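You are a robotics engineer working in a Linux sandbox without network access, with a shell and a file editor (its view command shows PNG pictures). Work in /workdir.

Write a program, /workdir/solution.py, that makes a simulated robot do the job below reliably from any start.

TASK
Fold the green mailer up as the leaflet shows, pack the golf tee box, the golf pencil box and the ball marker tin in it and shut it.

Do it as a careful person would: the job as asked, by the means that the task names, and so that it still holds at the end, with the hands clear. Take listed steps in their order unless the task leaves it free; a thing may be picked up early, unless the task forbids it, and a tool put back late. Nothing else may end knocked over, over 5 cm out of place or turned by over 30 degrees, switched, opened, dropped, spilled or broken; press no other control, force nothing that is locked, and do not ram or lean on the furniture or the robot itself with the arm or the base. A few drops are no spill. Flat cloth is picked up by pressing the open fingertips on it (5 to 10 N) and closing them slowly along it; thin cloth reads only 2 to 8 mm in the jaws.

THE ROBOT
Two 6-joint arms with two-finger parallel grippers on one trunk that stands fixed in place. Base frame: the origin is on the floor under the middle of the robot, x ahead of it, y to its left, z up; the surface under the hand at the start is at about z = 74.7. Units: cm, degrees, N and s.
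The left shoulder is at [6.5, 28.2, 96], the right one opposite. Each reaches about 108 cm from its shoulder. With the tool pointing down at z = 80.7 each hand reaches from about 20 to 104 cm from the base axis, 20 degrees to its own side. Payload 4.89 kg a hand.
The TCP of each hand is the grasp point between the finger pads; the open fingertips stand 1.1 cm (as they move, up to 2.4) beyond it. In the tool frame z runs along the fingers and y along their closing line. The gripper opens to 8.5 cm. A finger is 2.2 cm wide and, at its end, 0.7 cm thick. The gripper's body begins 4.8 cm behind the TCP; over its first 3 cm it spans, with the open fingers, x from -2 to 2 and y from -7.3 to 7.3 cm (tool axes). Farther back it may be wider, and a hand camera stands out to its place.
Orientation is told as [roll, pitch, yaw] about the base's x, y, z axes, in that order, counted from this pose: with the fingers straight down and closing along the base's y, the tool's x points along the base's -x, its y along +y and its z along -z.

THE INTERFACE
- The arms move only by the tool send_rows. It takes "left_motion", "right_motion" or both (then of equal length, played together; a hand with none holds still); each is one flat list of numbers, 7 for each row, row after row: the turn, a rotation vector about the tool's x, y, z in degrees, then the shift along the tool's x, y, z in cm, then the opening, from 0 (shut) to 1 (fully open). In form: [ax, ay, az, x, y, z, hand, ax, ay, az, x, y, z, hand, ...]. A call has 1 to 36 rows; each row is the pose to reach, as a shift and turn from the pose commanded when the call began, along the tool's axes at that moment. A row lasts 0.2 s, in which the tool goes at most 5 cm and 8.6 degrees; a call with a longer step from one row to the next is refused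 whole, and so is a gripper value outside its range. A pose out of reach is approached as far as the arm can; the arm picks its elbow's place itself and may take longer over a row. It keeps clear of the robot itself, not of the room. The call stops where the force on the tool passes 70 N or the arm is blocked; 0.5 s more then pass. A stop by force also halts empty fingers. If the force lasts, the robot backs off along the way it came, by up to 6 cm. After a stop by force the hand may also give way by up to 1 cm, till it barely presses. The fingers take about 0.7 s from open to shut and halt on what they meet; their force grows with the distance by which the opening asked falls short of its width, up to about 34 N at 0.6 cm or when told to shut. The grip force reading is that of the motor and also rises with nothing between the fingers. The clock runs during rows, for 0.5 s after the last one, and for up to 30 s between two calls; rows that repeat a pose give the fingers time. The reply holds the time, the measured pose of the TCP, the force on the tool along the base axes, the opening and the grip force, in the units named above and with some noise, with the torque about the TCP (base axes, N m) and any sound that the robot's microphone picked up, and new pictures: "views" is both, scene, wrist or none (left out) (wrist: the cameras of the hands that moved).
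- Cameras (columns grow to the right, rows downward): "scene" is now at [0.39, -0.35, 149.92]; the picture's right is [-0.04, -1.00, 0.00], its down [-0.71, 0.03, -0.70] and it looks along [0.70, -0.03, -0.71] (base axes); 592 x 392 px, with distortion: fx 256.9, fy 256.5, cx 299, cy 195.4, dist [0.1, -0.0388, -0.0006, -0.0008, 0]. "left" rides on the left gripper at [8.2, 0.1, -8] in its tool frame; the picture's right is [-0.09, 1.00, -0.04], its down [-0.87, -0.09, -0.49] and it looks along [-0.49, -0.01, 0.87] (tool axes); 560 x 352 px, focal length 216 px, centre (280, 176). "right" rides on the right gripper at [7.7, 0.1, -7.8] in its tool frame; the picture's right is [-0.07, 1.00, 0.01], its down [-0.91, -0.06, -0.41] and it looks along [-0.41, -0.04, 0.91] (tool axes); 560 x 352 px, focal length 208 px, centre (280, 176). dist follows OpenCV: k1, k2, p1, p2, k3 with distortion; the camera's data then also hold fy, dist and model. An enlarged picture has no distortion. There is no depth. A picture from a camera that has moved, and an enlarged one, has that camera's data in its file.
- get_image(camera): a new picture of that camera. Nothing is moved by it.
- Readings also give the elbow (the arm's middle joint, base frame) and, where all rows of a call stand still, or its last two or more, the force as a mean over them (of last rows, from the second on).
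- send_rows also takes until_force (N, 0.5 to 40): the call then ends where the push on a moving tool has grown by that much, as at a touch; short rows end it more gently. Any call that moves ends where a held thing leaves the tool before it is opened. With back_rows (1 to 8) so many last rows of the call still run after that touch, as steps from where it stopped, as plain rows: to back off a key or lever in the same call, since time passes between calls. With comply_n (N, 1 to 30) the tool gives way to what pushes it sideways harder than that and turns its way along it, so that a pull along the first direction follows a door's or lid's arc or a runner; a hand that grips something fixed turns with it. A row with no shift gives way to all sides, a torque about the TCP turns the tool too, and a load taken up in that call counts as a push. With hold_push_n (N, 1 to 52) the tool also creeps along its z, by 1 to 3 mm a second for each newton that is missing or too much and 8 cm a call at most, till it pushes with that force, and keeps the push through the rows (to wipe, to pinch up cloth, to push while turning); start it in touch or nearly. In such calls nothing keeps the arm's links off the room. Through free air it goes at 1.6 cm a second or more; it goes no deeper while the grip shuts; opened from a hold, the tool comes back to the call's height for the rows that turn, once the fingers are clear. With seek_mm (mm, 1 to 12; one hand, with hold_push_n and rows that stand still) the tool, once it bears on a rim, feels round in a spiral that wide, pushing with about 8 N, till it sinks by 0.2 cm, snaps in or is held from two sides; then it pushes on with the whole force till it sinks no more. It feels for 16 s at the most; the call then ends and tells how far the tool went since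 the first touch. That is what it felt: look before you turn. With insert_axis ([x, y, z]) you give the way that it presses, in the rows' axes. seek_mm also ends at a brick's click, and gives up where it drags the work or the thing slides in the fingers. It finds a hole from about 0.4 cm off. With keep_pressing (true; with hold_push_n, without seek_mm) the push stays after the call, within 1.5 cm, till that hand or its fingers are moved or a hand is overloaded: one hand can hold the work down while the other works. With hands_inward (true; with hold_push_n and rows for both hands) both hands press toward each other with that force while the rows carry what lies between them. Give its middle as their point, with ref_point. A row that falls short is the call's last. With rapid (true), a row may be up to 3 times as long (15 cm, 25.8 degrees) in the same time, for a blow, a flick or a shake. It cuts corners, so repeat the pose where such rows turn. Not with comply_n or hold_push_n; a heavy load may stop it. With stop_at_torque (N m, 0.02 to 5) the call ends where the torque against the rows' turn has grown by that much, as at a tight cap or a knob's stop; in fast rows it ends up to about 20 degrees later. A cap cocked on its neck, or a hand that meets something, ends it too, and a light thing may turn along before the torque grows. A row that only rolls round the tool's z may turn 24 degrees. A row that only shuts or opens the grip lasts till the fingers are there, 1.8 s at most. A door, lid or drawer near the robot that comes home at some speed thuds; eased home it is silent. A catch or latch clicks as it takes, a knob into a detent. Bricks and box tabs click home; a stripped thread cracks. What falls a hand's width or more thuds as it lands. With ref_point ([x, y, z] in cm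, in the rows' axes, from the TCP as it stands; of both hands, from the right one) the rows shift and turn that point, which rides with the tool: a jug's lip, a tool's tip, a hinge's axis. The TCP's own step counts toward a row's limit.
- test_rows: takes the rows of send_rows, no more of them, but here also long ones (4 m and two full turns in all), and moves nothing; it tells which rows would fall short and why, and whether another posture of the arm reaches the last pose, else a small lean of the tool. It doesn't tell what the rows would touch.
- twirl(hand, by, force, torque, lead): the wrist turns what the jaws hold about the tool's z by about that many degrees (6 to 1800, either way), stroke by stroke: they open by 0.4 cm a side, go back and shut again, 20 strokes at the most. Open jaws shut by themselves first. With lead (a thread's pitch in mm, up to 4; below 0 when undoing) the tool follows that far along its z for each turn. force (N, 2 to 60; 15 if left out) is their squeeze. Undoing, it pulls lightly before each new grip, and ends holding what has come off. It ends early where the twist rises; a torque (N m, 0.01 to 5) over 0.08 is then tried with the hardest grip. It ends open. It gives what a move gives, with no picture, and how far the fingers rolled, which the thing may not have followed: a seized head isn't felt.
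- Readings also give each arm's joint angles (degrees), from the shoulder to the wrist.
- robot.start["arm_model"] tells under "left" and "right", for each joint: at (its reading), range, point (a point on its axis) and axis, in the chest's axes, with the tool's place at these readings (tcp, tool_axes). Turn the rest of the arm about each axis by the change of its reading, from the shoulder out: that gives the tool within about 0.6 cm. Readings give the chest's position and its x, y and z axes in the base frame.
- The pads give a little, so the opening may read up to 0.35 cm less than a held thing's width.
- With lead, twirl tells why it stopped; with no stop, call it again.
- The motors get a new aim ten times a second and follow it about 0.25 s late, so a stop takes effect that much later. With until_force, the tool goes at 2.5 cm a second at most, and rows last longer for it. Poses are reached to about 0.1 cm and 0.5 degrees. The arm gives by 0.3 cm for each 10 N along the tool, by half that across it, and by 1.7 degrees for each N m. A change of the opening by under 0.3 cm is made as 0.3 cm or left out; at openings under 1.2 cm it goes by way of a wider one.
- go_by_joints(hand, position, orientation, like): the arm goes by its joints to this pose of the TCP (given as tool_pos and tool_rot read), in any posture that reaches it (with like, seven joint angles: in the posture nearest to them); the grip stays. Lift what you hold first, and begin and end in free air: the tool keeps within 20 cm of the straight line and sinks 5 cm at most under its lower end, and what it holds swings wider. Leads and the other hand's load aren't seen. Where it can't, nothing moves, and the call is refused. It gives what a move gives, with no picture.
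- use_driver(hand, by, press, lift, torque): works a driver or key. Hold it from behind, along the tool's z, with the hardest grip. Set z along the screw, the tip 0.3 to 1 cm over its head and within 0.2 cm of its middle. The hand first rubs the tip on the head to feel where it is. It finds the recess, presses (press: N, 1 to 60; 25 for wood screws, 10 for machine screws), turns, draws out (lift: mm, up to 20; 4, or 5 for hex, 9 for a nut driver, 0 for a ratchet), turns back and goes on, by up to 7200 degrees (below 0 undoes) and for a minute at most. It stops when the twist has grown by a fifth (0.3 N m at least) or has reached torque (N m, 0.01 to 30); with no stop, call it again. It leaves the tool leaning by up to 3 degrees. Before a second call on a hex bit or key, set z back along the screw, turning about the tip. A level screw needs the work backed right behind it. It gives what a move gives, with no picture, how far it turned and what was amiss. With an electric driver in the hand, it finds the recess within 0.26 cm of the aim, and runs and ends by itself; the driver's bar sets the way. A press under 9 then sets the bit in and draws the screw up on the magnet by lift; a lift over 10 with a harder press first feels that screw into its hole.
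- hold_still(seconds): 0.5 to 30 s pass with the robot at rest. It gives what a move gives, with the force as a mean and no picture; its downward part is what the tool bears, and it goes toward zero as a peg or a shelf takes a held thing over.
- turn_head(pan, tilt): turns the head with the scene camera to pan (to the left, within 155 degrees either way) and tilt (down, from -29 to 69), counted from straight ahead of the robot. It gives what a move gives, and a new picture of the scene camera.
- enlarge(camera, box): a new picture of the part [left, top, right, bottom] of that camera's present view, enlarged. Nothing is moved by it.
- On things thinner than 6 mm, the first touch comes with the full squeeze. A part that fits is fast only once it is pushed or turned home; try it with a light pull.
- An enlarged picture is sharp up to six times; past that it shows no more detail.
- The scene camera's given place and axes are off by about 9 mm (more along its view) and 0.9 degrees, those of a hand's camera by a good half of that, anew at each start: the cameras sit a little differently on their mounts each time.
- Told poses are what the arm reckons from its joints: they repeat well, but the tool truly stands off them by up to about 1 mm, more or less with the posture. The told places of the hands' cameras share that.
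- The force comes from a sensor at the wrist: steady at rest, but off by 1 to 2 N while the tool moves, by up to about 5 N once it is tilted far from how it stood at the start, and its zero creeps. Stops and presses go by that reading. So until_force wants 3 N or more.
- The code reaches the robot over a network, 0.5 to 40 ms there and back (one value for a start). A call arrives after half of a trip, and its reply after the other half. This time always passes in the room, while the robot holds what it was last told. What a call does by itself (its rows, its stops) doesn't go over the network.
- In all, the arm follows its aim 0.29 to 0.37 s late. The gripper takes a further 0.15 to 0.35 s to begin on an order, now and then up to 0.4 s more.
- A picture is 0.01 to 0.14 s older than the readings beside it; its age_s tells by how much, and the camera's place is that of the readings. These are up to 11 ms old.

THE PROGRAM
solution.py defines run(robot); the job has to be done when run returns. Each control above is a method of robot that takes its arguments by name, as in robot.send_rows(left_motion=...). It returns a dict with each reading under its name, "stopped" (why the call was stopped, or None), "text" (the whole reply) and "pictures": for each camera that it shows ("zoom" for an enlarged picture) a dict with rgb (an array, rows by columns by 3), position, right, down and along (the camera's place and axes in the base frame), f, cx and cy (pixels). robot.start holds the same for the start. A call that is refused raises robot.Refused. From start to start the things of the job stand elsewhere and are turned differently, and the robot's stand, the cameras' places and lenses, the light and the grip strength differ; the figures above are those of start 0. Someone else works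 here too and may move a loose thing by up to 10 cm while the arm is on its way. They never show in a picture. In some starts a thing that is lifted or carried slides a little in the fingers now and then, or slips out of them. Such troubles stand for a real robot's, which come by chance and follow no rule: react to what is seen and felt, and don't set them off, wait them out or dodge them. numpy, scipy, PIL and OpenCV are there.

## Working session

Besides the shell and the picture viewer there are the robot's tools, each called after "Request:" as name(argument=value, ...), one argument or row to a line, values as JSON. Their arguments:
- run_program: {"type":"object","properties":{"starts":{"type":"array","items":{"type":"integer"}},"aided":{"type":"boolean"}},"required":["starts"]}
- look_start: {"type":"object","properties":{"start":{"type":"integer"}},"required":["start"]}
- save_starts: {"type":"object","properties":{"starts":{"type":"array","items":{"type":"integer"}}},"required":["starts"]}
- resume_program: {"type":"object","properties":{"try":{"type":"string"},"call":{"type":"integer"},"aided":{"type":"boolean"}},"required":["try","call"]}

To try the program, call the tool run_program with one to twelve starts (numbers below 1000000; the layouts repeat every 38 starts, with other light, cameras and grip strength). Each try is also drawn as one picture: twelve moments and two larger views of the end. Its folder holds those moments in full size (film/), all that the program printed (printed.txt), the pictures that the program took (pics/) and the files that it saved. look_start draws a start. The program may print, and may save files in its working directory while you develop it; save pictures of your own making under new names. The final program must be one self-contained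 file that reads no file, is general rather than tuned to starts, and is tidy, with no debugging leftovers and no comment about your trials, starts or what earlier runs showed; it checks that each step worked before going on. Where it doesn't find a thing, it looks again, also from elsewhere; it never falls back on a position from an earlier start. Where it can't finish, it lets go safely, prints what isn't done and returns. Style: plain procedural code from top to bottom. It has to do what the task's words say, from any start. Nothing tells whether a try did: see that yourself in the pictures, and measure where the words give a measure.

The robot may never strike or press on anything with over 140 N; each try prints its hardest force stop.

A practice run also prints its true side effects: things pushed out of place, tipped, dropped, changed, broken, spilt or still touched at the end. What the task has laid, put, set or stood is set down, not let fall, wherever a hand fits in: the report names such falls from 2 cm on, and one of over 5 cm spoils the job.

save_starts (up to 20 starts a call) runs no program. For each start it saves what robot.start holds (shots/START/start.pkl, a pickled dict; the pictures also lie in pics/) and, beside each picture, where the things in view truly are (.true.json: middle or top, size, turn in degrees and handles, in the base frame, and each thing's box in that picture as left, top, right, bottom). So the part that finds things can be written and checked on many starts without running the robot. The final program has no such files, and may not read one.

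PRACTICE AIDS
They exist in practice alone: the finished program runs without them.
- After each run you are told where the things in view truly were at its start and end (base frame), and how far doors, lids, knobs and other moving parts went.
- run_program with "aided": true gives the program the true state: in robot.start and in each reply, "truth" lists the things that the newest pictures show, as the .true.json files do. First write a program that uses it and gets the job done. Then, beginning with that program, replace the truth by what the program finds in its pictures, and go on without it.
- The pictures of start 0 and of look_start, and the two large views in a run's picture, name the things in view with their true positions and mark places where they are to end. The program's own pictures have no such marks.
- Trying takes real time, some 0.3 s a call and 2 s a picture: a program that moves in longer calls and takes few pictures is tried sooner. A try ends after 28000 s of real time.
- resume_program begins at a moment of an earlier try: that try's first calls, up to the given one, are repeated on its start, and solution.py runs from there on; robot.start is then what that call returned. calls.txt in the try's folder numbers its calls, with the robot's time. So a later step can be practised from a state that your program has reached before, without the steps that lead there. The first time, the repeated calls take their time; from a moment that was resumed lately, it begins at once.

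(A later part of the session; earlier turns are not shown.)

```bash
cd /workdir && sed -n 1,520p solution.py
```

```text
"""Fold the green mailer, pack the three golf things in it and shut it.

Places on the mailer are given in its own frame: u to its right, v to its back and z up
from the table, with the origin under the middle of its base. Units are cm, degrees and N.
"""
import itertools
import re

import cv2
import numpy as np
from scipy.spatial.transform import Rotation

HANDS = ('left', 'right')
SIDE = {'left': -1, 'right': 1}
OTHER = {'left': 'right', 'right': 'left'}
OUTWARD = {'left': 180, 'right': 0}
UP = np.array([0.0, 0.0, 1.0])
DOWN = np.diag([-1.0, 1.0, -1.0])
OPEN = 8.5
CARD = 0.3

state = {}   # the robot, its newest readings and the pose last commanded to each hand
model = {}   # the mailer's place, its fold angles and the cameras' mounting errors


# ---------------------------------------------------------------- geometry

def turn(vector):
    return cv2.Rodrigues(np.radians(np.asarray(vector, float)))[0]


def turn_x(angle):
    return turn([angle, 0, 0])


def turn_y(angle):
    return turn([0, angle, 0])


def turn_z(angle):
    return turn([0, 0, angle])


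def cos_sin(angle):
    return np.cos(np.radians(angle)), np.sin(np.radians(angle))


def to_base(points, place=model):
    return np.asarray(points, float) @ turn_z(place['yaw']).T + [place['x'], place['y'], place['z']]


def to_mailer(points):
    return (np.asarray(points, float) - to_base([0, 0, 0])) @ turn_z(model['yaw'])


def tip_length(width):
    """How far the fingertips stand beyond the TCP at this opening."""
    return np.sqrt(5.715 ** 2 - (width / 2 - 0.544) ** 2) - 3.25


def tip_reach(tool, direction, half=(1.1, 0.42)):
    """How far the end face of the shut fingers extends from its middle in this direction."""
    return np.abs(tool.T @ direction)[:2] @ half


def aim(closing, toward=0, lean=0):
    """Tool axes that close along one azimuth, with the wrist leaning toward another."""
    c, s = cos_sin(toward)
    return turn([-s * lean, c * lean, 0]) @ turn_z(closing - 90) @ DOWN


def pose(tip, tool, width=0, offset=(0, 0, 0)):
    """Hand pose that puts the point between the fingertips (plus a tool offset) at a mailer place."""
    axes = turn_z(model['yaw']) @ tool
    return to_base(tip) - axes @ (UP * tip_length(width) + offset), axes, width


def swing_twist(axes):
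    """Split tool axes into a lean (a level rotation vector) and a turn about the upright."""
    wrist = -axes[:, 2]
    level = np.cross(UP, wrist)
    size = np.linalg.norm(level)
    swing = level / max(size, 1e-9) * np.degrees(np.arctan2(size, wrist[2]))
    rest = turn(-swing) @ axes @ DOWN
    return swing + UP * np.degrees(np.arctan2(rest[1, 0], rest[0, 0]))


# ---------------------------------------------------------------- motion

def measured(hand):
    reading = state['reading']
    axes = Rotation.from_euler('xyz', reading[hand + '_tool_rot'], degrees=True).as_matrix() @ DOWN
    return np.array(reading[hand + '_tool_pos'], float), axes


def opening(hand):
    return state['reading'][hand + '_grip_width']


def force(hand):
    return np.array(state['reading'][hand + '_contact_force']) @ turn_z(model['yaw'])


def fingertip(hand):
    position, axes = measured(hand)
    return to_mailer(position + axes[:, 2] * tip_length(opening(hand)))


def wait(seconds):
    state['reading'] = state['robot'].hold_still(seconds=seconds)


def in_rows(paths, step, spin):
    """Cut the hands' paths into equally many rows of limited length and turn."""
    rows = {hand: [] for hand in paths}
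    last = {hand: state[hand] for hand in paths}
    for index in range(max(len(path) for path in paths.values())):
        legs, count = {}, 1
        for hand, path in paths.items():
            goal = path[min(index, len(path) - 1)]
            start, end = (np.r_[p[0], swing_twist(p[1]), p[2]] for p in (last[hand], goal))
            change = end - start
            swing = np.hypot(change[3], change[4])
            angle = 1.05 * (0.6 * swing + max(abs(change[5]), 0.4 * swing))
            count = max(count, int(np.ceil(max(np.linalg.norm(change[:3]) / step, angle / spin))))
            legs[hand], last[hand] = (start, end), goal
        for hand, (start, end) in legs.items():
            for q in np.linspace(start, end, count + 1)[1:]:
                rows[hand].append((q[:3], turn([q[3], q[4], 0]) @ turn_z(q[5]) @ DOWN, q[6]))
    return rows


def check_pinch():
    """A pinch on the card ends when the fingers are opened; losing it before that is an error."""
    hand = state['pinching']
    if hand and (state[hand][2] > 0 or opening(hand) < 0.1):
        state['pinching'] = None
        if state[hand][2] == 0:
            raise RuntimeError('the card slipped out of the fingers')


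def move(paths, step=4.0, spin=8.0, **options):
    """Play a list of poses for one or both hands. True if the move ended early at a touch."""
    whole = in_rows(paths, step, spin)
    to_go = max(map(len, whole.values()))
    while to_go:
        rows = in_rows({hand: whole[hand][-to_go:] for hand in whole}, 1.01 * step, 1.01 * spin)
        motions = {}
        for hand in rows:
            origin, frame, _ = state[hand]
            motions[hand + '_motion'] = [
                float(value) for position, axes, width in rows[hand][:36]
                for value in (*Rotation.from_matrix(frame.T @ axes).as_rotvec(degrees=True),
                              *(position - origin) @ frame, np.clip(width / OPEN, 0, 1))]
        reading = state['reading'] = state['robot'].send_rows(**motions, **options)
        state['clicks'] += sum(line.count('click') for line in reading['text'].split('\n') if 'heard' in line)
        # A call ends at a stop and at a row that falls short; the next one starts from where the hands then are.
        stop = reading['stopped']
        last_row = re.search(r'in row (\d+)', stop) if stop else re.search(r'out of reach.*?row (\d+)', reading['text'])
        done = int(last_row[1]) if last_row else 36
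        for hand in HANDS:
            if hand in rows:
                state[hand] = rows[hand][:done][-1]
            if stop or hand + ' hand out of reach' in reading['text']:
                whole.setdefault(hand, [state[hand]])
                state[hand] = (*measured(hand), state[hand][2])
        check_pinch()
        if stop and 'held thing left' not in stop:
            if 'until_force' in options:
                return True
            raise RuntimeError('a move was ' + stop)
        rest = max(len(rows[hand][done:]) for hand in rows)
        to_go = min(max(rest, 1), to_go) if stop else min(rest, to_go - 1)
    return False


def go(hand, *path, **options):
    return move({hand: path}, **options)


def lookout(hand):
    """Resting pose beside and above the mailer, from which the hand's camera sees all of it."""
    return pose([SIDE[hand] * 21, 0, 26], aim(180, OUTWARD[hand], 32))


def park():
    move({hand: [lookout(hand)] for hand in HANDS})


# ---------------------------------------------------------------- the mailer's shape

def mirrored(half):
    return half + [(-u, v) for u, v in half[::-1]]


def make_panels():
    """Each panel of the flat blank: its parent, a point on its crease, its folding axis, its outline."""
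    panels = {
        'base': (None, (0, 0), (0, 0), mirrored([(8.83, -5.65), (8.83, 5.65)])),
        'front wall': ('base', (0, -5.65), (-1, 0), mirrored([(8.5, -12.92), (8.5, -5.65)])),
        'back wall': ('base', (0, 5.65), (1, 0), mirrored([(8.5, 5.65), (8.5, 12.93)])),
        'lid': ('back wall', (0, 12.93), (1, 0), mirrored([(7.7, 12.93), (7.7, 23.9)])),
        'tuck': ('lid', (0, 23.9), (1, 0), mirrored([(7.17, 23.9), (7.17, 28.4), (6.5, 29.9), (5.1, 30.45)]))}
    ear = [(8.5, 6.03), (13.1, 6.03), (13.5, 6.43), (13.5, 11.15), (11.05, 12.5), (8.5, 12.68)]
    wing = [(7.7, 13.15), (8.65, 13.27), (9.7, 13.62), (10.8, 14.3), (11.95, 15.25), (13.3, 16.85),
            (13.86, 17.9), (13.86, 21.0), (7.7, 23.25)]
    for hand, sign in SIDE.items():
        for name, parent, outline in (
                ('front ear', 'front wall', [(u, -v) for u, v in ear]),
                ('back ear', 'back wall', ear),
                ('outer wall', 'base', [(8.83, -5.73), (16.13, -5.73), (16.13, 5.73), (8.83, 5.73)]),
                ('wall top', hand + ' outer wall', [(16.13, -5.3), (16.81, -5.3), (16.81, 5.3), (16.13, 5.3)]),
                ('inner wall', hand + ' wall top', [(16.81, -5.3), (23.7, -4.98), (23.7, 4.98), (16.81, 5.3)]),
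                ('wing', 'lid', wing)):
            outline = [(sign * u, v) for u, v in outline]
            panels[hand + ' ' + name] = (parent, outline[0], (0, -sign), outline)
    return panels


PANELS = make_panels()


def make_mesh():
    """Per panel the corners of both faces and the border lines; and the cut edges in short pieces."""
    corners, borders, pieces, facing, owner = [], [], [], [], []
    for index, (name, (_, _, _, outline)) in enumerate(PANELS.items()):
        outline = np.array(outline)
        creases = [p for other, p in PANELS.items() if p[0] and name in (other, p[0])]
        lines = []
        for a, b in zip(outline, np.roll(outline, -1, 0)):
            normal = np.array([b[1] - a[1], a[0] - b[0]]) / np.linalg.norm(b - a)
            normal *= np.sign(normal @ (a - outline.mean(0)))
            lines.append([*normal, -normal @ a])
            if any(abs(normal @ axis) + abs(normal @ (a - crease)) < 0.01 for _, crease, axis, _ in creases):
                continue
            cuts = np.linspace(a, b, int(np.linalg.norm(b - a) / 1.5) + 2)
            for p, q in zip(cuts, cuts[1:]):
                pieces.append([[*p, 0], [*q, 0], [*q, CARD], [*p, CARD]])
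                facing.append([*normal, 0])
                owner.append(index)
        corners.append([[*p, z] for p in np.resize(outline, (9, 2)) for z in (0, CARD)])
        borders.append(np.resize(lines, (9, 3)))
    return [np.array(part) for part in (corners, borders, pieces, facing, owner)]


CORNERS, BORDERS, PIECES, FACING, OWNER = make_mesh()


def panel_frames(place):
    """Turns and shifts that carry the flat panels to where they stand in the base frame."""
    frames = {None: (turn_z(place['yaw']), to_base([0, 0, 0], place))}
    for name, (parent, crease, axis, _) in PANELS.items():
        fold = turn(np.array([*axis, 0]) * place.get(name, 0))
        hinge = np.array([*crease, CARD / 2])
        axes, shift = frames[parent]
        frames[name] = axes @ fold, axes @ (hinge - fold @ hinge) + shift
    return [np.array([frames[name][part] for name in PANELS]) for part in (0, 1)]


# ---------------------------------------------------------------- cameras

def mounting(camera):
    return [(camera, index) for index in range(6)]


def eye(view, place=model):
    """Position and axes (right, down, along) of a picture's camera, less its mounting error."""
    axes = np.column_stack([view['right'], view['down'], view['along']])
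    error = [place.get(key, 0) for key in mounting(view['camera'])]
    return view['position'] + axes @ error[:3], axes @ turn(error[3:])


def project(view, points, place=model):
    position, axes = eye(view, place)
    local = (points - position) @ axes
    flat = local[..., :2] / np.maximum(local[..., 2:], 0.5)
    if view.get('dist') is not None:
        square = np.minimum((flat ** 2).sum(-1, keepdims=True), 3)
        flat = flat * (1 + view['dist'][0] * square + view['dist'][1] * square ** 2)
    return flat * [view['f'], view.get('fy', view['f'])] + [view['cx'], view['cy']]


def resample(view, image, points):
    """The image's values at a grid of points in the base frame; zero outside the picture."""
    return cv2.remap(image, project(view, points).astype(np.float32), None, cv2.INTER_LINEAR)


def as_view(camera, picture):
    """Add 'green' (1 on the card, -1 elsewhere) and 'known' (0 where the robot may hide it)."""
    red, green, blue = cv2.split(cv2.GaussianBlur(picture['rgb'].astype(np.float32), (0, 0), 0.7))
    tint = (green - red) / (green + red + 20)
    level = np.clip((tint - state.get(camera + ' tint', 0.075)) / 0.06, -1, 1)
    known = (blue < 1.08 * green) | (red > green)
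    known &= (np.maximum(red, green) > 70) | (level > 0.99) | (red > 1.5 * blue + 10)
    known = known.astype(np.float32)
    return dict(picture, camera=camera, tint=tint, green=level * known, known=known)


def learn_colours(view):
    """Set the camera's limit between card and table from a view in which the mailer is placed."""
    card = draw(view, model, view['green'].shape[::-1]) > 0
    known = view['known'] > 0
    if min((card & known).sum(), (~card & known).sum()) > 500:
        inside, outside = (np.median(view['tint'][part & known]) for part in (card, ~card))
        state[view['camera'] + ' tint'] = np.clip(0.6 * inside + 0.4 * outside, 0.02, 0.17)


def take_picture(camera):
    return as_view(camera, state['robot'].get_image(camera=camera)['pictures'][camera])


def zoom(camera, points, margin=0.12):
    """An enlarged picture round these points, or the whole picture if they are out of view."""
    view = dict(state['lens'][camera])
    if camera in HANDS:
        (position, axes), (position_then, axes_then) = measured(camera), view['hand']
        change = axes @ axes_then.T
        view.update({key: change @ view[key] for key in ('right', 'down', 'along')},
                    position=position + change @ (view['position'] - position_then))
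    pixels = project(view, np.reshape(points, (-1, 3)))
    pad = margin * np.ptp(pixels, axis=0).max()
    box = np.clip([pixels.min(0) - pad, pixels.max(0) + pad], 0, view['rgb'].shape[1::-1])
    if (box[1] - box[0]).min() < 20:
        return take_picture(camera)
    reply = state['robot'].enlarge(camera=camera, box=[int(value) for value in box.ravel()])
    return as_view(camera, reply['pictures']['zoom'])


# ---------------------------------------------------------------- finding the mailer

PLACE = ['x', 'y', 'yaw']


def here():
    return np.array([model[key] for key in PLACE])


def card_corners(place=model):
    axes, shift = panel_frames(place)
    return CORNERS @ axes.transpose(0, 2, 1) + shift[:, None]


def draw(view, place, size):
    """How the mailer would look in this view: 1 on its green faces, -1 on cut edges and elsewhere."""
    axes, shift = panel_frames(place)
    position = eye(view, place)[0]
    pieces = PIECES @ axes[OWNER].transpose(0, 2, 1) + shift[OWNER, None]
    toward = np.einsum('nij,nj,ni->n', axes[OWNER], FACING, position - pieces[:, 0]) > 0
    pieces, owner = pieces[toward], OWNER[toward]
    ends = (pieces.mean(1) - shift[:, None]) @ axes
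    rays = (position - shift[:, None]) @ axes - ends
    along = (CARD / 2 - ends[..., 2]) / (rays[..., 2] + 1e-9)
    hits = ends + rays * along[..., None]
    hits[..., 2] = 1
    hidden = ((hits @ BORDERS.transpose(0, 2, 1)).max(2) < 0.1) & (along > 0) & (along < 1)
    hidden[owner, np.arange(len(owner))] = False

    def fine(points):
        return np.round((project(view, points, place) * 2 + 0.5) * 16).astype(np.int32)

    image = np.zeros(np.multiply(view['green'].shape, 2), np.uint8)
    for corners in fine(CORNERS @ axes.transpose(0, 2, 1) + shift[:, None]):
        cv2.fillConvexPoly(image, cv2.convexHull(corners), 255, shift=4)
    for piece in fine(pieces[~hidden.any(0)]):
        cv2.fillConvexPoly(image, piece, 0, shift=4)
    image = cv2.resize(image, view['green'].shape[::-1], interpolation=cv2.INTER_AREA)
    return cv2.resize(image, size, interpolation=cv2.INTER_AREA).astype(np.float32) / 127.5 - 1


def agreement(views, place):
    """Green seen on the drawn mailer less other colours seen on it, as a share of all green seen."""
    score = sum(((draw(view, place, view['green'].shape[::-1]) + 1) / 2 * view['green']).sum() for view in views)
    return score / (1 + sum(np.maximum(view['green'], 0).sum() for view in views))


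def spread(key):
    """How far a value may plausibly lie from its last estimate, and a change that just shows."""
    if key in PANELS:
        return 15, 0.3
    if isinstance(key, tuple):
        return (1.0 if key[0] == 'scene' else 0.5), 0.05
    return (10, 0.15) if key == 'yaw' else (5, 0.05)


def fit(views, place, keys, scales=(16, 16, 8, 8, 4, 4, 2, 2, 2)):
    """Adjust the named values, from coarse to fine, until the drawn mailer matches the pictures."""
    first = np.array([place.get(key, 0) for key in keys], float)
    sigma, nudge = np.array([spread(key) for key in keys]).T
    values = first.copy()
    for scale in scales:
        place = {**place, **dict(zip(keys, values))}
        normal, pull = np.diag(1 / sigma ** 2), (first - values) / sigma ** 2
        for view in views:
            size = tuple(max(4, side // scale) for side in view['green'].shape[::-1])
            known, green = (cv2.resize(view[part], size, interpolation=cv2.INTER_AREA) for part in ('known', 'green'))

            def misfit(change):
                return cv2.GaussianBlur(known * draw(view, {**place, **change}, size) - green, (3, 3), 0).ravel()

            error = misfit({})
            slopes = np.zeros((len(keys), error.size), np.float32)
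            for index, (key, step) in enumerate(zip(keys, nudge * scale)):
                if not isinstance(key, tuple) or key[0] == view['camera']:
                    slopes[index] = (misfit({key: place[key] + step}) - misfit({key: place[key] - step})) / (2 * step)
            weighted = slopes / (1 + error ** 2 * 4 / scale)
            normal += weighted @ slopes.T
            pull -= weighted @ error
        values += np.clip(np.linalg.solve(normal, pull), -4 * nudge * scale, 4 * nudge * scale)
    return {**place, **dict(zip(keys, values))}


def table_grid():
    """Points a centimetre apart at table height; rows run along x and columns along y."""
    x, y = np.mgrid[0:140, -70:100]
    return np.dstack([x, y, np.full(x.shape, model['z'])])


def footprint(place, grid):
    """The cells of the grid that the mailer covers, seen from above."""
    image = np.zeros(grid.shape[:2], np.uint8)
    for corners in card_corners(place):
        cells = np.round((corners - grid[0, 0])[:, 1::-1] * 16).astype(np.int32)
        cv2.fillConvexPoly(image, cv2.convexHull(cells), 1, shift=4)
    return image


def search_blank(view):
    """The best place for the flat blank anywhere on the table, and how well it matches there."""
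    grid = table_grid()
    seen = cv2.copyMakeBorder(resample(view, view['green'], grid), *[34] * 4, cv2.BORDER_CONSTANT)
    best = (-np.inf, {})
    for yaw in range(-270, 90, 6):
        shape = footprint(dict(zip('xyz', grid[34, 34]), yaw=yaw), grid[:69, :69]).astype(np.float32)
        _, score, _, (column, row) = cv2.minMaxLoc(cv2.matchTemplate(seen, shape / shape.sum(), cv2.TM_CCORR))
        if score > best[0]:
            best = score, dict(zip('xyz', grid[row, column]), yaw=yaw)
    return best


def find_blank():
    """Take the hands out of the way and find the flat blank; returns the head camera's view."""
    move({'left': [(np.array([48.0, 46, 106]), DOWN, 0)], 'right': [(np.array([48.0, -38, 106]), DOWN, 0)]})
    for pan, tilt in ((4, 50), (25, 50), (-15, 50), (4, 66)):
        view = as_view('scene', state['robot'].turn_head(pan=pan, tilt=tilt)['pictures']['scene'])
        state['lens']['scene'] = view
        score, place = search_blank(view)
        if score > 0.45:
            model.update(fit([view], {**model, **place}, PLACE, (4, 2, 2)))
            learn_colours(view)
            return view
    raise RuntimeError('the flat mailer was not found')


def calibrate():
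    """Work out the cameras' mounting errors from the flat blank, seen from two poses of each hand."""
    move({hand: [pose([SIDE[hand] * 19, 7, 21], aim(180 + 90 * SIDE[hand], OUTWARD[hand], 15))] for hand in HANDS})
    wait(0.5)
    views = [take_picture(hand) for hand in HANDS]
    park()
    wait(0.5)
    views += [zoom(camera, card_corners()) for camera in ('scene', *HANDS)]
    model.update(follow(views, model))
    for view in views[2:]:
        learn_colours(view)
    views = [as_view(view['camera'], view) for view in views]
    model.update(fit(views, model, PLACE + mounting('scene') + mounting('left') + mounting('right')))


def follow(views, place):
    """The mailer's place in these views, also where it has been moved by a hand's width."""
    best = fit(views, place, PLACE, (32, 16, 16, 8))
    if np.hypot(best['x'] - place['x'], best['y'] - place['y']) > 3:
        guesses = [fit(views, {**best, 'yaw': best['yaw'] + change}, PLACE, (32, 32, 16, 16, 8, 8)) for change in (-30, 0, 30)]
        best = max(guesses, key=lambda guess: agreement(views, guess))
    return best


def measure(changed, margin):
    """Fit the mailer's place and folds to pictures from the head and the lookouts; returns how well they agree."""
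    park()
    wait(0.5)
    folds = [name for name, (parent, *_) in PANELS.items()
             if name not in state['locked'] and (name in changed or max(abs(model[name]), abs(model.get(parent, 0))) > 5)]
    guesses = [model, {**model, **{name: 0 for name in changed}}]
    views = [zoom(camera, [card_corners(guess) for guess in guesses], margin) for camera in ('scene', *HANDS)]
    best = max(guesses + [follow(views, guess) for guess in guesses], key=lambda guess: agreement(views, guess))
    for scales in ((8, 8, 4), (4, 4, 2, 2)):
        for name in changed:
            best = max(({**best, name: angle} for angle in range(-30, 116, 3)), key=lambda guess: agreement(views, guess))
        best = fit(views, best, PLACE + folds, scales)
    model.update(best)
    return agreement(views, model)


def look(*changed):
    """Measure the mailer, in wider pictures if it is not where it was; changed names the folds just worked on."""
    before = here()
    if measure(changed, 0.12) < 0.55:
        model.update(zip(PLACE, before))
        measure(changed, 0.6)
    elif np.linalg.norm((here() - before)[:2]) < 4:
        return
    if measure(changed, 0.12) < 0.4:
        raise RuntimeError('the mailer was not found again')


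def confirm_place(hand):
    """Check with the free hand's camera that the mailer was not moved before it was held."""
    view = zoom(hand, card_corners())
    seen = fit([view], model, PLACE, (16, 16, 8, 4, 4))
    if np.hypot(seen['x'] - model['x'], seen['y'] - model['y']) > 1 or abs(seen['yaw'] - model['yaw']) > 4:
        raise RuntimeError('the mailer has moved')


# ---------------------------------------------------------------- sliding the blank into reach

# For each stage of the work: the (x, y, yaw) that suits the arms best and its leeway, the outline that card and
# hands need on the table, the points that must lie on the table, and the outermost places of each wrist.
STAGES = {
    'walls': dict(
```

```bash
cd /workdir && sed -n 520,1010p solution.py
```

```text
    'walls': dict(
        best=(62, 19, -90), leeway=(8, 4, 5),
        room=[(14, -13), (24, -5), (26, 0), (24, 5), (14, 7), (14, 21), (7, 31), (-7, 31), (-24, 25), (-24, -5), (-14, -13)],
        footing=[(-9, -6), (9, -6), (1, -14), (4, -14)],
        left=[(-25, 22), (-42, 12)], right=[(3, -10), (10, -1), (33, 0)]),
    'sides': dict(
        best=(60, 17, -88), leeway=(6, 6, 5),
        room=[(25, -11), (25, 11), (18, 15), (-30, 13), (-36, -2), (-25, -11)],
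        footing=[(-12, -7), (12, -7)],
        left=[(-42, 9), (-42, -9)], right=[(4, -1), (29, 14), (42, -9)]),
    'lid': dict(
        best=(60, 12, -90), leeway=(6, 5, 5),
        room=[(15, -11), (19, 15), (-28, 12), (-28, -9)],
        footing=[(-9, -7), (9, -7)],
        left=[(-42, 9), (1, 12), (1, -22)], right=[(-8, -4), (42, 9)])}


def signed_distance(mask):
    mask = mask.astype(np.uint8)
    return cv2.distanceTransform(mask, cv2.DIST_L2, 5) - cv2.distanceTransform(1 - mask, cv2.DIST_L2, 5)


def map_table(view):
    """For each cell of the table grid: how far it lies inside the table's edge and from other things."""
    grid = table_grid()
    red, green, blue = cv2.split(np.log(resample(view, view['rgb'], grid).astype(np.float32) + 10))
    colour = np.dstack([red - blue, green - (red + blue) / 2, green])
    from_blank = -signed_distance(footprint(model, grid))
    wood = np.median(colour[(from_blank > 2) & (from_blank < 8)], axis=0)
    warmth, hue, light = cv2.split(colour - wood)
    bare = (warmth > -0.06 - 0.25 * abs(wood[0])) & (np.abs(hue) < 0.08 + 0.3 * abs(wood[1])) | (from_blank < 1.5)
    top = cv2.morphologyEx((bare & (light > -0.2) | (from_blank < 0)).astype(np.uint8), cv2.MORPH_OPEN, np.ones((5, 5)))
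    _, labels = cv2.connectedComponents(top | (from_blank < 2.5))
    patch = (labels == labels.flat[from_blank.argmin()]) & (top > 0) & (from_blank > 2.5)
    table = np.zeros(top.shape, np.uint8)
    cv2.fillConvexPoly(table, cv2.convexHull(cv2.findNonZero((patch | (from_blank < -2)).astype(np.uint8))), 1)
    inside = signed_distance(table)
    things = cv2.morphologyEx((~bare & (inside > 2)).astype(np.uint8), cv2.MORPH_OPEN, np.ones((3, 3)))
    return inside, signed_distance(things == 0)


def carried(points, places):
    """Where points of the blank lie in the base frame for each (x, y, yaw) of places."""
    places = np.asarray(places, float)[..., None, :]
    c, s = cos_sin(places[..., 2])
    u, v = np.asarray(points, float).T
    return np.stack([places[..., 0] + c * u - s * v, places[..., 1] + s * u + c * v], -1)


def shortfall(field, points, places, wanted):
    """By how much the least value of a table map under these points of the blank stays below wanted."""
    cells = np.clip(np.round(carried(points, places) - table_grid()[0, 0, :2]).astype(int), 0, np.subtract(field.shape, 1))
    return np.maximum(0, wanted - field[cells[..., 0], cells[..., 1]].min(-1))


def from_shoulder(hand, points, places):
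    return np.linalg.norm(carried(points, places) - [6, -42 * SIDE[hand]], axis=-1)


def overreach(stage, places):
    """By how much a wrist would be too far from its shoulder, too near to it or too near to the other arm."""
    radii = np.concatenate([from_shoulder(hand, STAGES[stage][hand], places) for hand in HANDS], -1)
    crossing = carried([(3.6, -31 if stage == 'walls' else -18)], places)[..., 0, :] @ [-1, 1]
    return np.maximum(0, np.max([radii.max(-1) - 89, 30.5 - radii.min(-1), crossing - 1], axis=0))


def place_cost(stage, places):
    """How ill each (x, y, yaw) suits a stage of the work: for the arms, the other things and the table's edge."""
    needs = STAGES[stage]
    inside, clearance = state['map']
    offset = np.array(places, float) - needs['best']
    offset[..., 2] -= 0.4 * offset[..., 0]
    border = np.linspace(needs['room'], np.roll(needs['room'], 1, 0), 8).reshape(-1, 2)
    room = np.r_[border, 0.55 * border[::3]]
    return (((offset / needs['leeway']) ** 2).sum(-1) + 12 * overreach(stage, places) ** 2
            + 2 * shortfall(clearance, room, places, 3) ** 2 + 3 * shortfall(inside, needs['footing'], places, 3) ** 2)


def choose_place(stage):
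    places = np.mgrid[42:77, 0:37, -104:-69:2].reshape(3, -1).T.astype(float)
    cost = place_cost(stage, places)
    if stage != 'walls':
        outline = to_mailer(card_corners()[:, ::2].reshape(-1, 3))
        for way in np.linspace(here(), places, 6)[1:-1]:
            cost += shortfall(state['map'][1], np.unique(outline[outline[:, 2] < 3, :2].round(), axis=0), way, 1.5) ** 2
    return places[cost.argmin()]


def plan_slide(goal, inside, clearance):
    """Places through which the blank goes to the goal, turning by 45 degrees at most between two."""
    start = here()
    vias = start + np.mgrid[-16:17:4, -16:17:4, 0:1.1:0.25].reshape(3, -1).T * [1, 1, goal[2] - start[2]]
    vias[:, :2] += (goal - start)[:2] / 2
    ways = np.concatenate([np.linspace(start, vias, 8)[1:], np.linspace(vias, goal, 8)[1:]])
    cost = (shortfall(clearance, PIECES[:, 0, :2], ways, 2) ** 2 + shortfall(inside, [(0, 0)], ways, 9) ** 2).sum(0)
    via = vias[(cost + (((vias - (start + goal) / 2) / [8, 8, 30]) ** 2).sum(1)).argmin()]
    stops = [start, goal] if np.allclose(via, (start + goal) / 2) else [start, via, goal]
    return [place for a, b in zip(stops, stops[1:]) for place in np.linspace(a, b, int(abs(b[2] - a[2]) / 45) + 2)[1:]]


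def choose_corners(way, inside, clearance):
    """Fingertip places in two opposite inner corners of the outline that stay side by side on this way."""
    pairs = [[(-11.7, 13.5), (11.7, 13.5)]]
    for u, v in ((14.28, 6.88), (11.7, 13.5), (8.45, 24.4)):
        pairs += [[(-14.28, -6.88), (u, v)], [(-u, v), (14.28, -6.88)]]

    def cost(pair):
        apart = -np.diff(carried(pair, way), axis=1)[:, 0]
        radii = np.array([from_shoulder(hand, [corner], way) for hand, corner in zip(HANDS, pair)])
        return (max(0, 24 - apart[:, 1].min()) + 0.1 * np.abs(apart[:, 0]).max()
                + 2 * max(0, radii.max() - 86) + 6 * max(0, 35 - radii.min())
                + 3 * shortfall(inside, pair, way[0], 5) + 3 * shortfall(clearance, pair, way[0], 6))

    return np.array(min(pairs, key=cost))


def slide_to(goal, inside, clearance):
    """Two fingertips touch the table, which tells its height, close in on the blank and slide it."""
    def between(place, z, gap):
        axes = turn_z(place[2]) @ aim(180)
        return {hand: [(np.array([*spot, model['z'] + z + tip_length(0)]), axes, 0)]
                for hand, spot in zip(HANDS, carried(corners + outward * gap, place))}

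    def follow_on(*stops, **options):
        move({hand: [between(*stop)[hand][0] for stop in stops] for hand in HANDS}, **options)

    before = here()
    corners = choose_corners(np.linspace(before, goal, 12), inside, clearance)
    outward = np.sign(corners) * [(1.3, 0.2) if abs(v - 13.5) < 1 else (0.8, 0.8) for _, v in corners]
    follow_on((before, 19, 2))
    wait(0.5)
    views = [take_picture(hand) for hand in HANDS]
    model.update(fit(views, follow(views, model), PLACE + ['z']))
    start = here()
    follow_on((start, 10, 2), (start, 3.5, 2))
    heights = []
    for hand in HANDS:
        if move({hand: between(start, -2, 2)[hand]}, step=0.25, until_force=4):
            heights.append(fingertip(hand)[2])
            move({hand: between(start, heights[-1] + 0.5, 2)[hand]})
    if not heights:
        raise RuntimeError('the fingers did not reach the table')
    model['z'] += min(heights)
    follow_on((start, 0.03, 2), (start, 0.03, 0), (start, 0.03, 0), step=0.5)
    follow_on(*[(place, 0.03, 0) for place in np.linspace(start, goal, 12)], step=0.8)
    model.update(zip(PLACE, goal))
    follow_on((goal, 0.03, 1), (goal, 1, 1), (goal, 16, 1))


def place_blank():
    inside, clearance = state['map'] = map_table(find_blank())
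    goal = choose_place('walls')
    for _ in range(4):
        try:
            for place in plan_slide(goal, inside, clearance):
                slide_to(place, inside, clearance)
        except RuntimeError as trouble:
            print('slide the blank: %s' % trouble)
            let_go()
        find_blank()
        if np.all(np.abs(here() - goal) < (4, 4, 6)):
            break
    calibrate()
    state['map'] = map_table(state['lens']['scene'])


# ---------------------------------------------------------------- holding the mailer

def press_on(hand, spot, tool, push):
    """Hold the mailer down with the shut fingers."""
    tip = spot + UP * tip_reach(tool, UP)
    go(hand, pose(tip - tool[:, 2] * 14, tool))
    if go(hand, pose(tip + UP * 0.6, tool), until_force=15):
        raise RuntimeError('something is in the way of the holding hand')
    zero, goal = force(hand), tip - UP * push * 0.035
    for _ in range(3):
        go(hand, pose(goal, tool), step=0.4)
        error = force(hand) - zero - UP * push
        if np.abs(error).max() < 3:
            break
        goal = goal + np.clip(error / [45, 45, 22], -0.6, 0.6)
    if abs(fingertip(hand)[2] - tip[2]) > 0.6:
        raise RuntimeError('the holding hand missed the card')
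    state['pressed'] = tip, tool


def lift_off(hand):
    tip, tool = state['pressed']
    go(hand, *[pose(tip + UP * z, tool) for z in (-0.6, 0, 0.6)], pose(tip - tool[:, 2] * 14, tool))


def on_front_wall(hand, u=4.4, width=0, wall=90, up=0, roll=0):
    """The hand pinching the front wall; roll tips the whole blank about its edge on the hand's side."""
    sign = SIDE[hand]
    tilt, tip_over, pivot = turn_x(90 - wall), turn_y(sign * roll), np.array([sign * 24, 0, 0])
    tip = [sign * u, -5.65, CARD / 2 + up] + tilt @ (UP * 4.3)
    tool = aim(180 + 90 * sign, OUTWARD[hand], np.interp(u, (2.6, 4.4), (4, 12)))
    return pose(pivot + tip_over @ (tip - pivot), tip_over @ tilt @ tool, width)


def confirm_pinch(hand, part):
    if not 0.1 < opening(hand) < 0.7:
        raise RuntimeError('the %s is not between the fingers' % part)
    state['pinching'] = hand


def pinch_front_wall(hand, u=4.4):
    wall = np.clip(model['front wall'], 50, 100)
    go(hand, pose([SIDE[hand] * 10, -13, 20], aim(180 + 90 * SIDE[hand]), 4), on_front_wall(hand, u, 4, wall, 6), step=3)
    if go(hand, on_front_wall(hand, u, 4, wall), until_force=8):
        raise RuntimeError('the fingers did not get over the front wall')
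    go(hand, *[on_front_wall(hand, u, width, wall) for width in (2.5, 1.3, 0, 0, 0)])
    confirm_pinch(hand, 'front wall')
    return wall


def release_front_wall(hand, u=4.4, wall=90):
    go(hand, *[on_front_wall(hand, u, width, wall) for width in (0, 2, 4)], on_front_wall(hand, u, 4, wall, 6),
       pose([SIDE[hand] * 8, -12, 17], aim(180 + 90 * SIDE[hand]), 4), step=3)


def drag_to(goal):
    """Slide the mailer over the table by its front wall."""
    way = np.linspace(here(), goal, 6)
    hand = 'right' if from_shoulder('right', [(4, -6)], way).max() < 89 else 'left'
    wall = pinch_front_wall(hand, 2.6)
    for place in way[1:]:
        model.update(zip(PLACE, place))
        go(hand, on_front_wall(hand, 2.6, wall=wall), step=1)
    release_front_wall(hand, 2.6, wall)


def against(point, normal, tool, gap=0):
    """Shut fingers touching a panel at this point of its mid-plane, to push it along the normal."""
    return pose(point - normal * (CARD / 2 + gap + tip_reach(tool, normal)), tool)


def finger_against(point, normal, tool, width, gap=0):
    """The same for one finger of the open hand."""
    back = CARD / 2 + gap + tip_reach(tool, normal, (1.1, 0.21))
    return pose(point - normal * back, tool, width, (0, width / 2 + 0.21, 0))


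# ---------------------------------------------------------------- folding the tray

def hook_front_edge(push):
    """One pad presses on the front wall's edge, lifts it by friction and rolls in underneath."""
    upright = aim(270)

    def at(depth, z, yaw=4, roll=-2, lean=2, corner=1.1, rise=0):
        tool = turn_x(lean) @ turn_z(-yaw) @ turn_y(roll) @ upright
        v = -5.65 + depth - np.sqrt(7.27 ** 2 - min(z, 4) ** 2)
        return pose([3.6 - corner, v, z], tool, OPEN, upright.T @ [-corner, -OPEN / 2, rise])

    go('right', at(-2, 8), at(-1, 1.5), at(-0.8, 0.6))
    zero = force('right')
    for z in (-0.1, -0.25, -0.4):
        go('right', at(-0.8, z), step=0.3)
        load = (force('right') - zero)[2]
        if load > 1:
            break
    z += (load - 0.7) / 22
    for depth in push / 25 + 0.2 * np.arange(5):
        go('right', at(depth, z), step=0.3)
        load = (zero - force('right'))[1]
        if load > push / 2:
            break
    else:
        raise RuntimeError("the finger did not meet the front wall's edge")
    depth += (push - load) / 22
    go('right', at(depth + 0.04, z + 0.45, 4, 3), at(depth + 0.08, z + 0.9, 4, 18),
       at(depth + 0.1, z + 1.0, -4, 18, 6, -1.1, 0.7), at(depth + 0.12, z + 1.3, -4, 8, 25, -1.1, 0.7),
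       at(depth + 0.22, z + 1.5, -3, 0, 48, -1.1, 0.7), at(depth + 0.08, z + 2.2, 0, 0, 48, -1.1, 1.8),
       step=0.4, spin=4)


def fold_front_wall(attempt):
    def push(angle):
        c, s = cos_sin(angle)
        r = np.interp(angle, (25, 60), (5.8, 5.3))
        tool = turn_x(np.interp(angle, (25, 120), (48, 5))) @ turn_y(np.interp(angle, (25, 70), (0, 14))) @ aim(270)
        return finger_against([3.6, -5.65 - r * c, CARD / 2 + r * s], np.array([0, s, c]), tool,
                              np.interp(angle, (30, 100), (OPEN, 4.5)), np.interp(angle, (25, 50), (0.6, 0)))

    press_on('left', [-2.5, 2.5, CARD], aim(135, 135, 22), 30)
    confirm_place('right')
    if model['front wall'] < 22:
        hook_front_edge((7, 8.5, 6)[attempt % 3])
    else:
        go('right', pose([3.6, -19, 8], turn_x(48) @ aim(270), OPEN))
    go('right', *[push(angle) for angle in range(25, 146, 10)], push(148), step=1)
    wait(10)
    go('right', *[push(angle) for angle in range(135, 54, -10)], pose([5, -8, 15], aim(270, 0, 14), 8), step=2)
    lift_off('left')
    model['front wall'] = 78


def fold_back_wall(attempt):
    def jaw(u, z, width=OPEN):
        return pose([u, 26.5, z], aim(195, 195, 55), width, (0, width / 2, 0))

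    def lever(angle, u=-5.2):
        c, s = cos_sin(angle)
        tool = aim(np.interp(angle, (0, 90), (195, 90)), np.interp(angle, (12, 60), (195, 180)), 45)
        return finger_against([u, 5.65 + 20.6 * c, CARD / 2 + 20.6 * s], np.array([0, -s, c]), tool, OPEN,
                              np.interp(angle, (0, 70), (1.5, 0)))

    def push(angle, r=20.6, u=-4.5):
        c, s = cos_sin(angle)
        toward = np.interp(angle, (12, 50), (195, 180))
        tool = turn_x(-np.interp(angle, (100, 130), (0, 12))) @ aim(toward, toward, np.interp(angle, (90, 130), (55, 30)))
        return against([u, 5.65 + r * c, CARD / 2 + r * s], np.array([0, -s, c]), tool)

    if model['back wall'] < 22:
        if model['front wall'] < 60:
            fold_front_wall(attempt)
            look('front wall')
        # Tip the blank by its front wall so that a finger gets under the tuck, then break the crease.
        wall = pinch_front_wall('right')
        go('left', jaw(-9, 12), jaw(-8.5, 1.3))
        go('right', on_front_wall('right', wall=wall, roll=12), step=1.5)
        go('left', jaw(-5.1, 1.3), step=2)
        go('right', on_front_wall('right', wall=wall - 5), step=1.5)
        go('left', *[jaw(-5.1, 1.3, width) for width in np.linspace(8, 2, 12)])
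        release_front_wall('right', wall=wall - 5)
        press_on('right', [3, -0.5, CARD], aim(270, 0, 18), 20)
        go('left', *[jaw(-5.1, 1.3, width) for width in np.linspace(2.5, OPEN, 12)])
        go('left', *[lever(angle) for angle in range(12, 73, 6)], step=2)
        go('left', *[lever(angle) for angle in range(66, 23, -6)], lever(24, -16), step=2.5)
        lift_off('right')
    else:
        go('left', push(24, u=-22))
    press_on('right', [14.8, 0, CARD], aim(180, 0, 42), 25)
    go('left', *[push(14, u=-11)] * 3, push(14), *[push(angle) for angle in range(20, 131, 10)], push(130, 8, -3), step=2.5)
    go('left', *[push(angle, 7, -3) for angle in (140, 148, 154)], step=0.5)
    wait(30)
    go('left', push(135, 7, -3), push(125, 9, -3), *[push(angle) for angle in range(125, 74, -10)], push(75, u=-20), step=2.5)
    lift_off('right')
    model['back wall'] = 86


def fold_ears(hand, attempt):
    sign = SIDE[hand]

    def push(end, angle, gap=0, out=0):
        c, s = cos_sin(angle)
        r = np.interp(angle, (40, 90), (4.0, 3.6))
        tool = turn_z(-sign * np.interp(angle, (60, 140), (0, 12 * (end > 0)))) @ aim(180, OUTWARD[hand], 56)
        point = [sign * (8.5 + r * c + out), end * (5.65 - r * s), 1.8 + 0.6 * out]
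        return against(point, np.array([-sign * s, -end * c, 0]), tool, gap)

    pinch_front_wall(OTHER[hand])
    go(OTHER[hand], on_front_wall(OTHER[hand]), on_front_wall(OTHER[hand], up=-0.3), step=0.5)
    for end, name in ((-1, hand + ' front ear'), (1, hand + ' back ear')):
        go(hand, push(end, 0, 2.5, 7), push(end, 0, 2.5))
        go(hand, *[push(end, angle) for angle in range(0, 151, 10)], step=1)
        wait(8)
        go(hand, *[push(end, angle) for angle in range(140, 49, -15)], push(end, 50, 0, 7), step=2)
        model[name] = 85
    release_front_wall(OTHER[hand])


def side_folds(hand):
    return [hand + ' outer wall', hand + ' wall top', hand + ' inner wall']


def straighten_back_wall(hand):
    """Nudge the back wall upright, as its ears would else stand in the way of the wall top."""
    def push(gap, out=0):
        tool = turn_z(SIDE[hand] * 12) @ aim(180, OUTWARD[hand], 56)
        return against([SIDE[hand] * (7 + out), 5.65, 4 + 0.6 * out], np.array([0, -1, 0]), tool, gap)

    go(hand, push(2, 10), push(2))
    go(hand, push(-0.4), step=0.4)
    go(hand, push(1), step=0.3)
    go(hand, push(1.5, 10), push(0, 16))


def roll_side_over(hand):
    """Tip the blank so that the fingers get under the flap, raise the outer wall and roll the inner wall over the ears."""
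    sign, holder = SIDE[hand], OTHER[hand]

    def rod(u, z):
        return pose([sign * u, -2, z], aim(180, OUTWARD[hand], 55))

    def push(u, z, r, angle, lean, v=-2, gap=0):
        c, s = cos_sin(angle)
        return against([sign * (u + r * c), v, z + r * s], np.array([-sign * s, 0, c]), aim(180, OUTWARD[hand], lean), gap)

    go(hand, rod(26.5, 10), rod(26.5, 4))
    if model[hand + ' outer wall'] < 25:
        go(holder, on_front_wall(holder, roll=11), step=1.5)
    go(hand, rod(21, 4), step=2)
    go(holder, on_front_wall(holder, up=-0.3), step=1)
    go(hand, *[push(8.83, CARD / 2, 12.6, angle, np.interp(angle, (40, 90), (55, 40)), gap=np.interp(angle, (0, 40), (1.5, 0)))
               for angle in range(30, 91, 6)], step=1.5)
    go(hand, *[push(8.83 - 0.43 * t, 8.1 - 0.2 * t, 4.8, 90 + 90 * t, 40 - 30 * t, 1.5 * t - 2)
               for t in np.linspace(1 / 9, 1, 9)], step=1)


def fold_side(hand, attempt):
    sign, holder = SIDE[hand], OTHER[hand]

    def jaws(inner, outer, z, lean=0):
        return pose([sign * (inner + outer) / 2, lean * 0.15 - 0.5, z], aim(180, 270, lean), outer - inner)

    def outer_finger(u, z):
        return pose([sign * u, -0.5, z], aim(180, OUTWARD[hand], 55), OPEN, (0, -sign * OPEN / 2, 0))

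    pinch_front_wall(holder)
    go(holder, on_front_wall(holder), step=0.5)
    if not state['locked']:
        straighten_back_wall(hand)
    if model[hand + ' wall top'] + model[hand + ' inner wall'] < 50:
        roll_side_over(hand)
        go(hand, *[jaws(3.6, outer, 8.2) for outer in [*np.linspace(4.5, 12, 10), 12, 12]])
        go(hand, *[jaws(4, 12, 6.6)] * 2, *[jaws(4.1, outer, 6) for outer in np.linspace(11.5, 9.1, 6)], step=0.4)
    else:
        go(hand, outer_finger(20, 9), outer_finger(18, 4), outer_finger(12, 4), outer_finger(9.3, 5.5), jaws(4.1, 9.2, 6), step=1, spin=5)
    model.update(zip(side_folds(hand), (50, 38, 65)))
    # Squeeze both walls together and draw the tabs down into their slots; at last the palm presses on the wall top.
    go(hand, jaws(5.3, 9.1, 4.3, 8), jaws(6.6, 9.1, 3.2, 20), step=0.4)
    state['clicks'] = 0
    go(hand, jaws(7.05, 9.05, 3.4, 20), jaws(7.45, 9.05, 3.7, 20), jaws(7.75, 9.05, 4, 20), *[jaws(8.49, 8.49, 4.2, 20)] * 3)
    if not 0.7 < opening(hand) < 2.3:
        raise RuntimeError('the walls and ears are not between the fingers')
    for z, slack in ((2, 0), (1.2, 0), (0.6, 0), (0.6, 0.55), (0, 0.55), (-0.5, 0.55), (-1, 0.55)):
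        go(hand, *[jaws(8.49 - slack, 8.49 + slack, z, 20)] * 2, step=0.25)
        if state['clicks'] >= 2 or slack and np.linalg.norm(force(hand)) > 48:
            break
    go(hand, *[jaws(7.5, 9.5, 2.8, 20)] * 3, jaws(7.5, 9.5, 10, 20))
    if state['clicks']:
        state['locked'].update({'front wall': 90, 'back wall': 90, hand + ' front ear': 90, hand + ' back ear': 90})
        state['locked'].update(zip(side_folds(hand), (89.6, 84, 95)))
        model.update(state['locked'])
        go(hand, *[pose([sign * 8.3, 0, 8.8], aim(180, 270, 12))] * 4)
        go(hand, pose([sign * 8.3, 0, 6.6], aim(180, 270, 12)), step=0.2)
    go(hand, pose([sign * 8.3, 0, 13], aim(180, 270, 12)), step=1)
    go(hand, lookout(hand))
    release_front_wall(holder)


# ---------------------------------------------------------------- finding the golf things

TIN, TEES, PENCILS = 'ball marker tin', 'golf tee box', 'golf pencil box'
SIZES = {TIN: (5.0, 5.0, 1.7), TEES: (8.7, 4.6, 1.8), PENCILS: (9.4, 3.4, 1.6)}
WORDS = {TEES: (('GOLF', 0.08, 0.49), ('TEES', 0.535, 0.92)), PENCILS: (('GOLF', 0.08, 0.39), ('PENCILS', 0.425, 0.92))}
LEAST_SCORE = {TIN: 0.85, TEES: 0.65, PENCILS: 0.7}
TRAY_FLOOR, TRAY_RIM = 0.5, 1.0


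def slant(view, point):
    """The way from a point toward a picture's camera for each cm of height."""
    sight = eye(view)[0] - point
    return sight / sight[2]


def top_face(name, sight):
    """A box's printed words and stripe, or the tin's outline as it looks along this slant of sight."""
    face = np.zeros((200, 200), np.uint8)
    if name == TIN:
        foot = 100 + np.clip(sight[:2], -1.5, 1.5) * [1, -1] * 70 * SIZES[TIN][2] / SIZES[TIN][0]
        return cv2.line(face, (100, 100), (int(foot[0]), int(foot[1])), 255, 140)
    face[144:158] = 255
    for word, start, end in WORDS[name]:
        ink = cv2.putText(np.zeros((80, 400), np.uint8), word, (5, 60), cv2.FONT_HERSHEY_SIMPLEX, 2, 255, 7)
        left, top, width, height = cv2.boundingRect(ink)
        area = face[47:93, int(200 * start):int(200 * end)]
        area[:] = cv2.resize(ink[top:top + height, left:left + width], area.shape[::-1], interpolation=cv2.INTER_AREA)
    return face


def marks(name, view, grid, cell):
    """The same kind of marks as the picture shows them on a level grid; for the tin at several limits of blue."""
    red, green, blue = cv2.split(cv2.GaussianBlur(resample(view, view['rgb'], grid).astype(np.float32), (3, 3), 0))
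    window = np.ones((int(0.7 / cell) | 1,) * 2)
    if name == TIN:
        blueness = cv2.morphologyEx((blue - np.maximum(red, 0.85 * green)) / (blue + red + 30), cv2.MORPH_CLOSE, window)
        return [3 * np.clip(blueness - limit, 0, 0.06) for limit in (-0.01, 0.06, 0.13, 0.22)]
    paper, paper_blue = (cv2.morphologyEx(channel, cv2.MORPH_CLOSE, window) for channel in (red, blue))
    yellow = paper - paper_blue
    right_colour = yellow > 30 if name == PENCILS else yellow < 0.3 * (paper + paper_blue + 80)
    return [np.minimum((paper - red) / (paper + 20), 0.3) * right_colour]


def match(name, view, middle, reach, yaws, scales, cell):
    """The best place for a thing's top near middle for each of these turns and sizes, the best one first."""
    half = reach + 6.5
    down, along = np.mgrid[-half:half:cell, -half:half:cell]
    grain = 0.012 * (np.indices(down.shape).sum(0) % 2).astype(np.float32)
    size = np.array(SIZES[name][:2]) / (0.7 if name == TIN else 1) / cell
```

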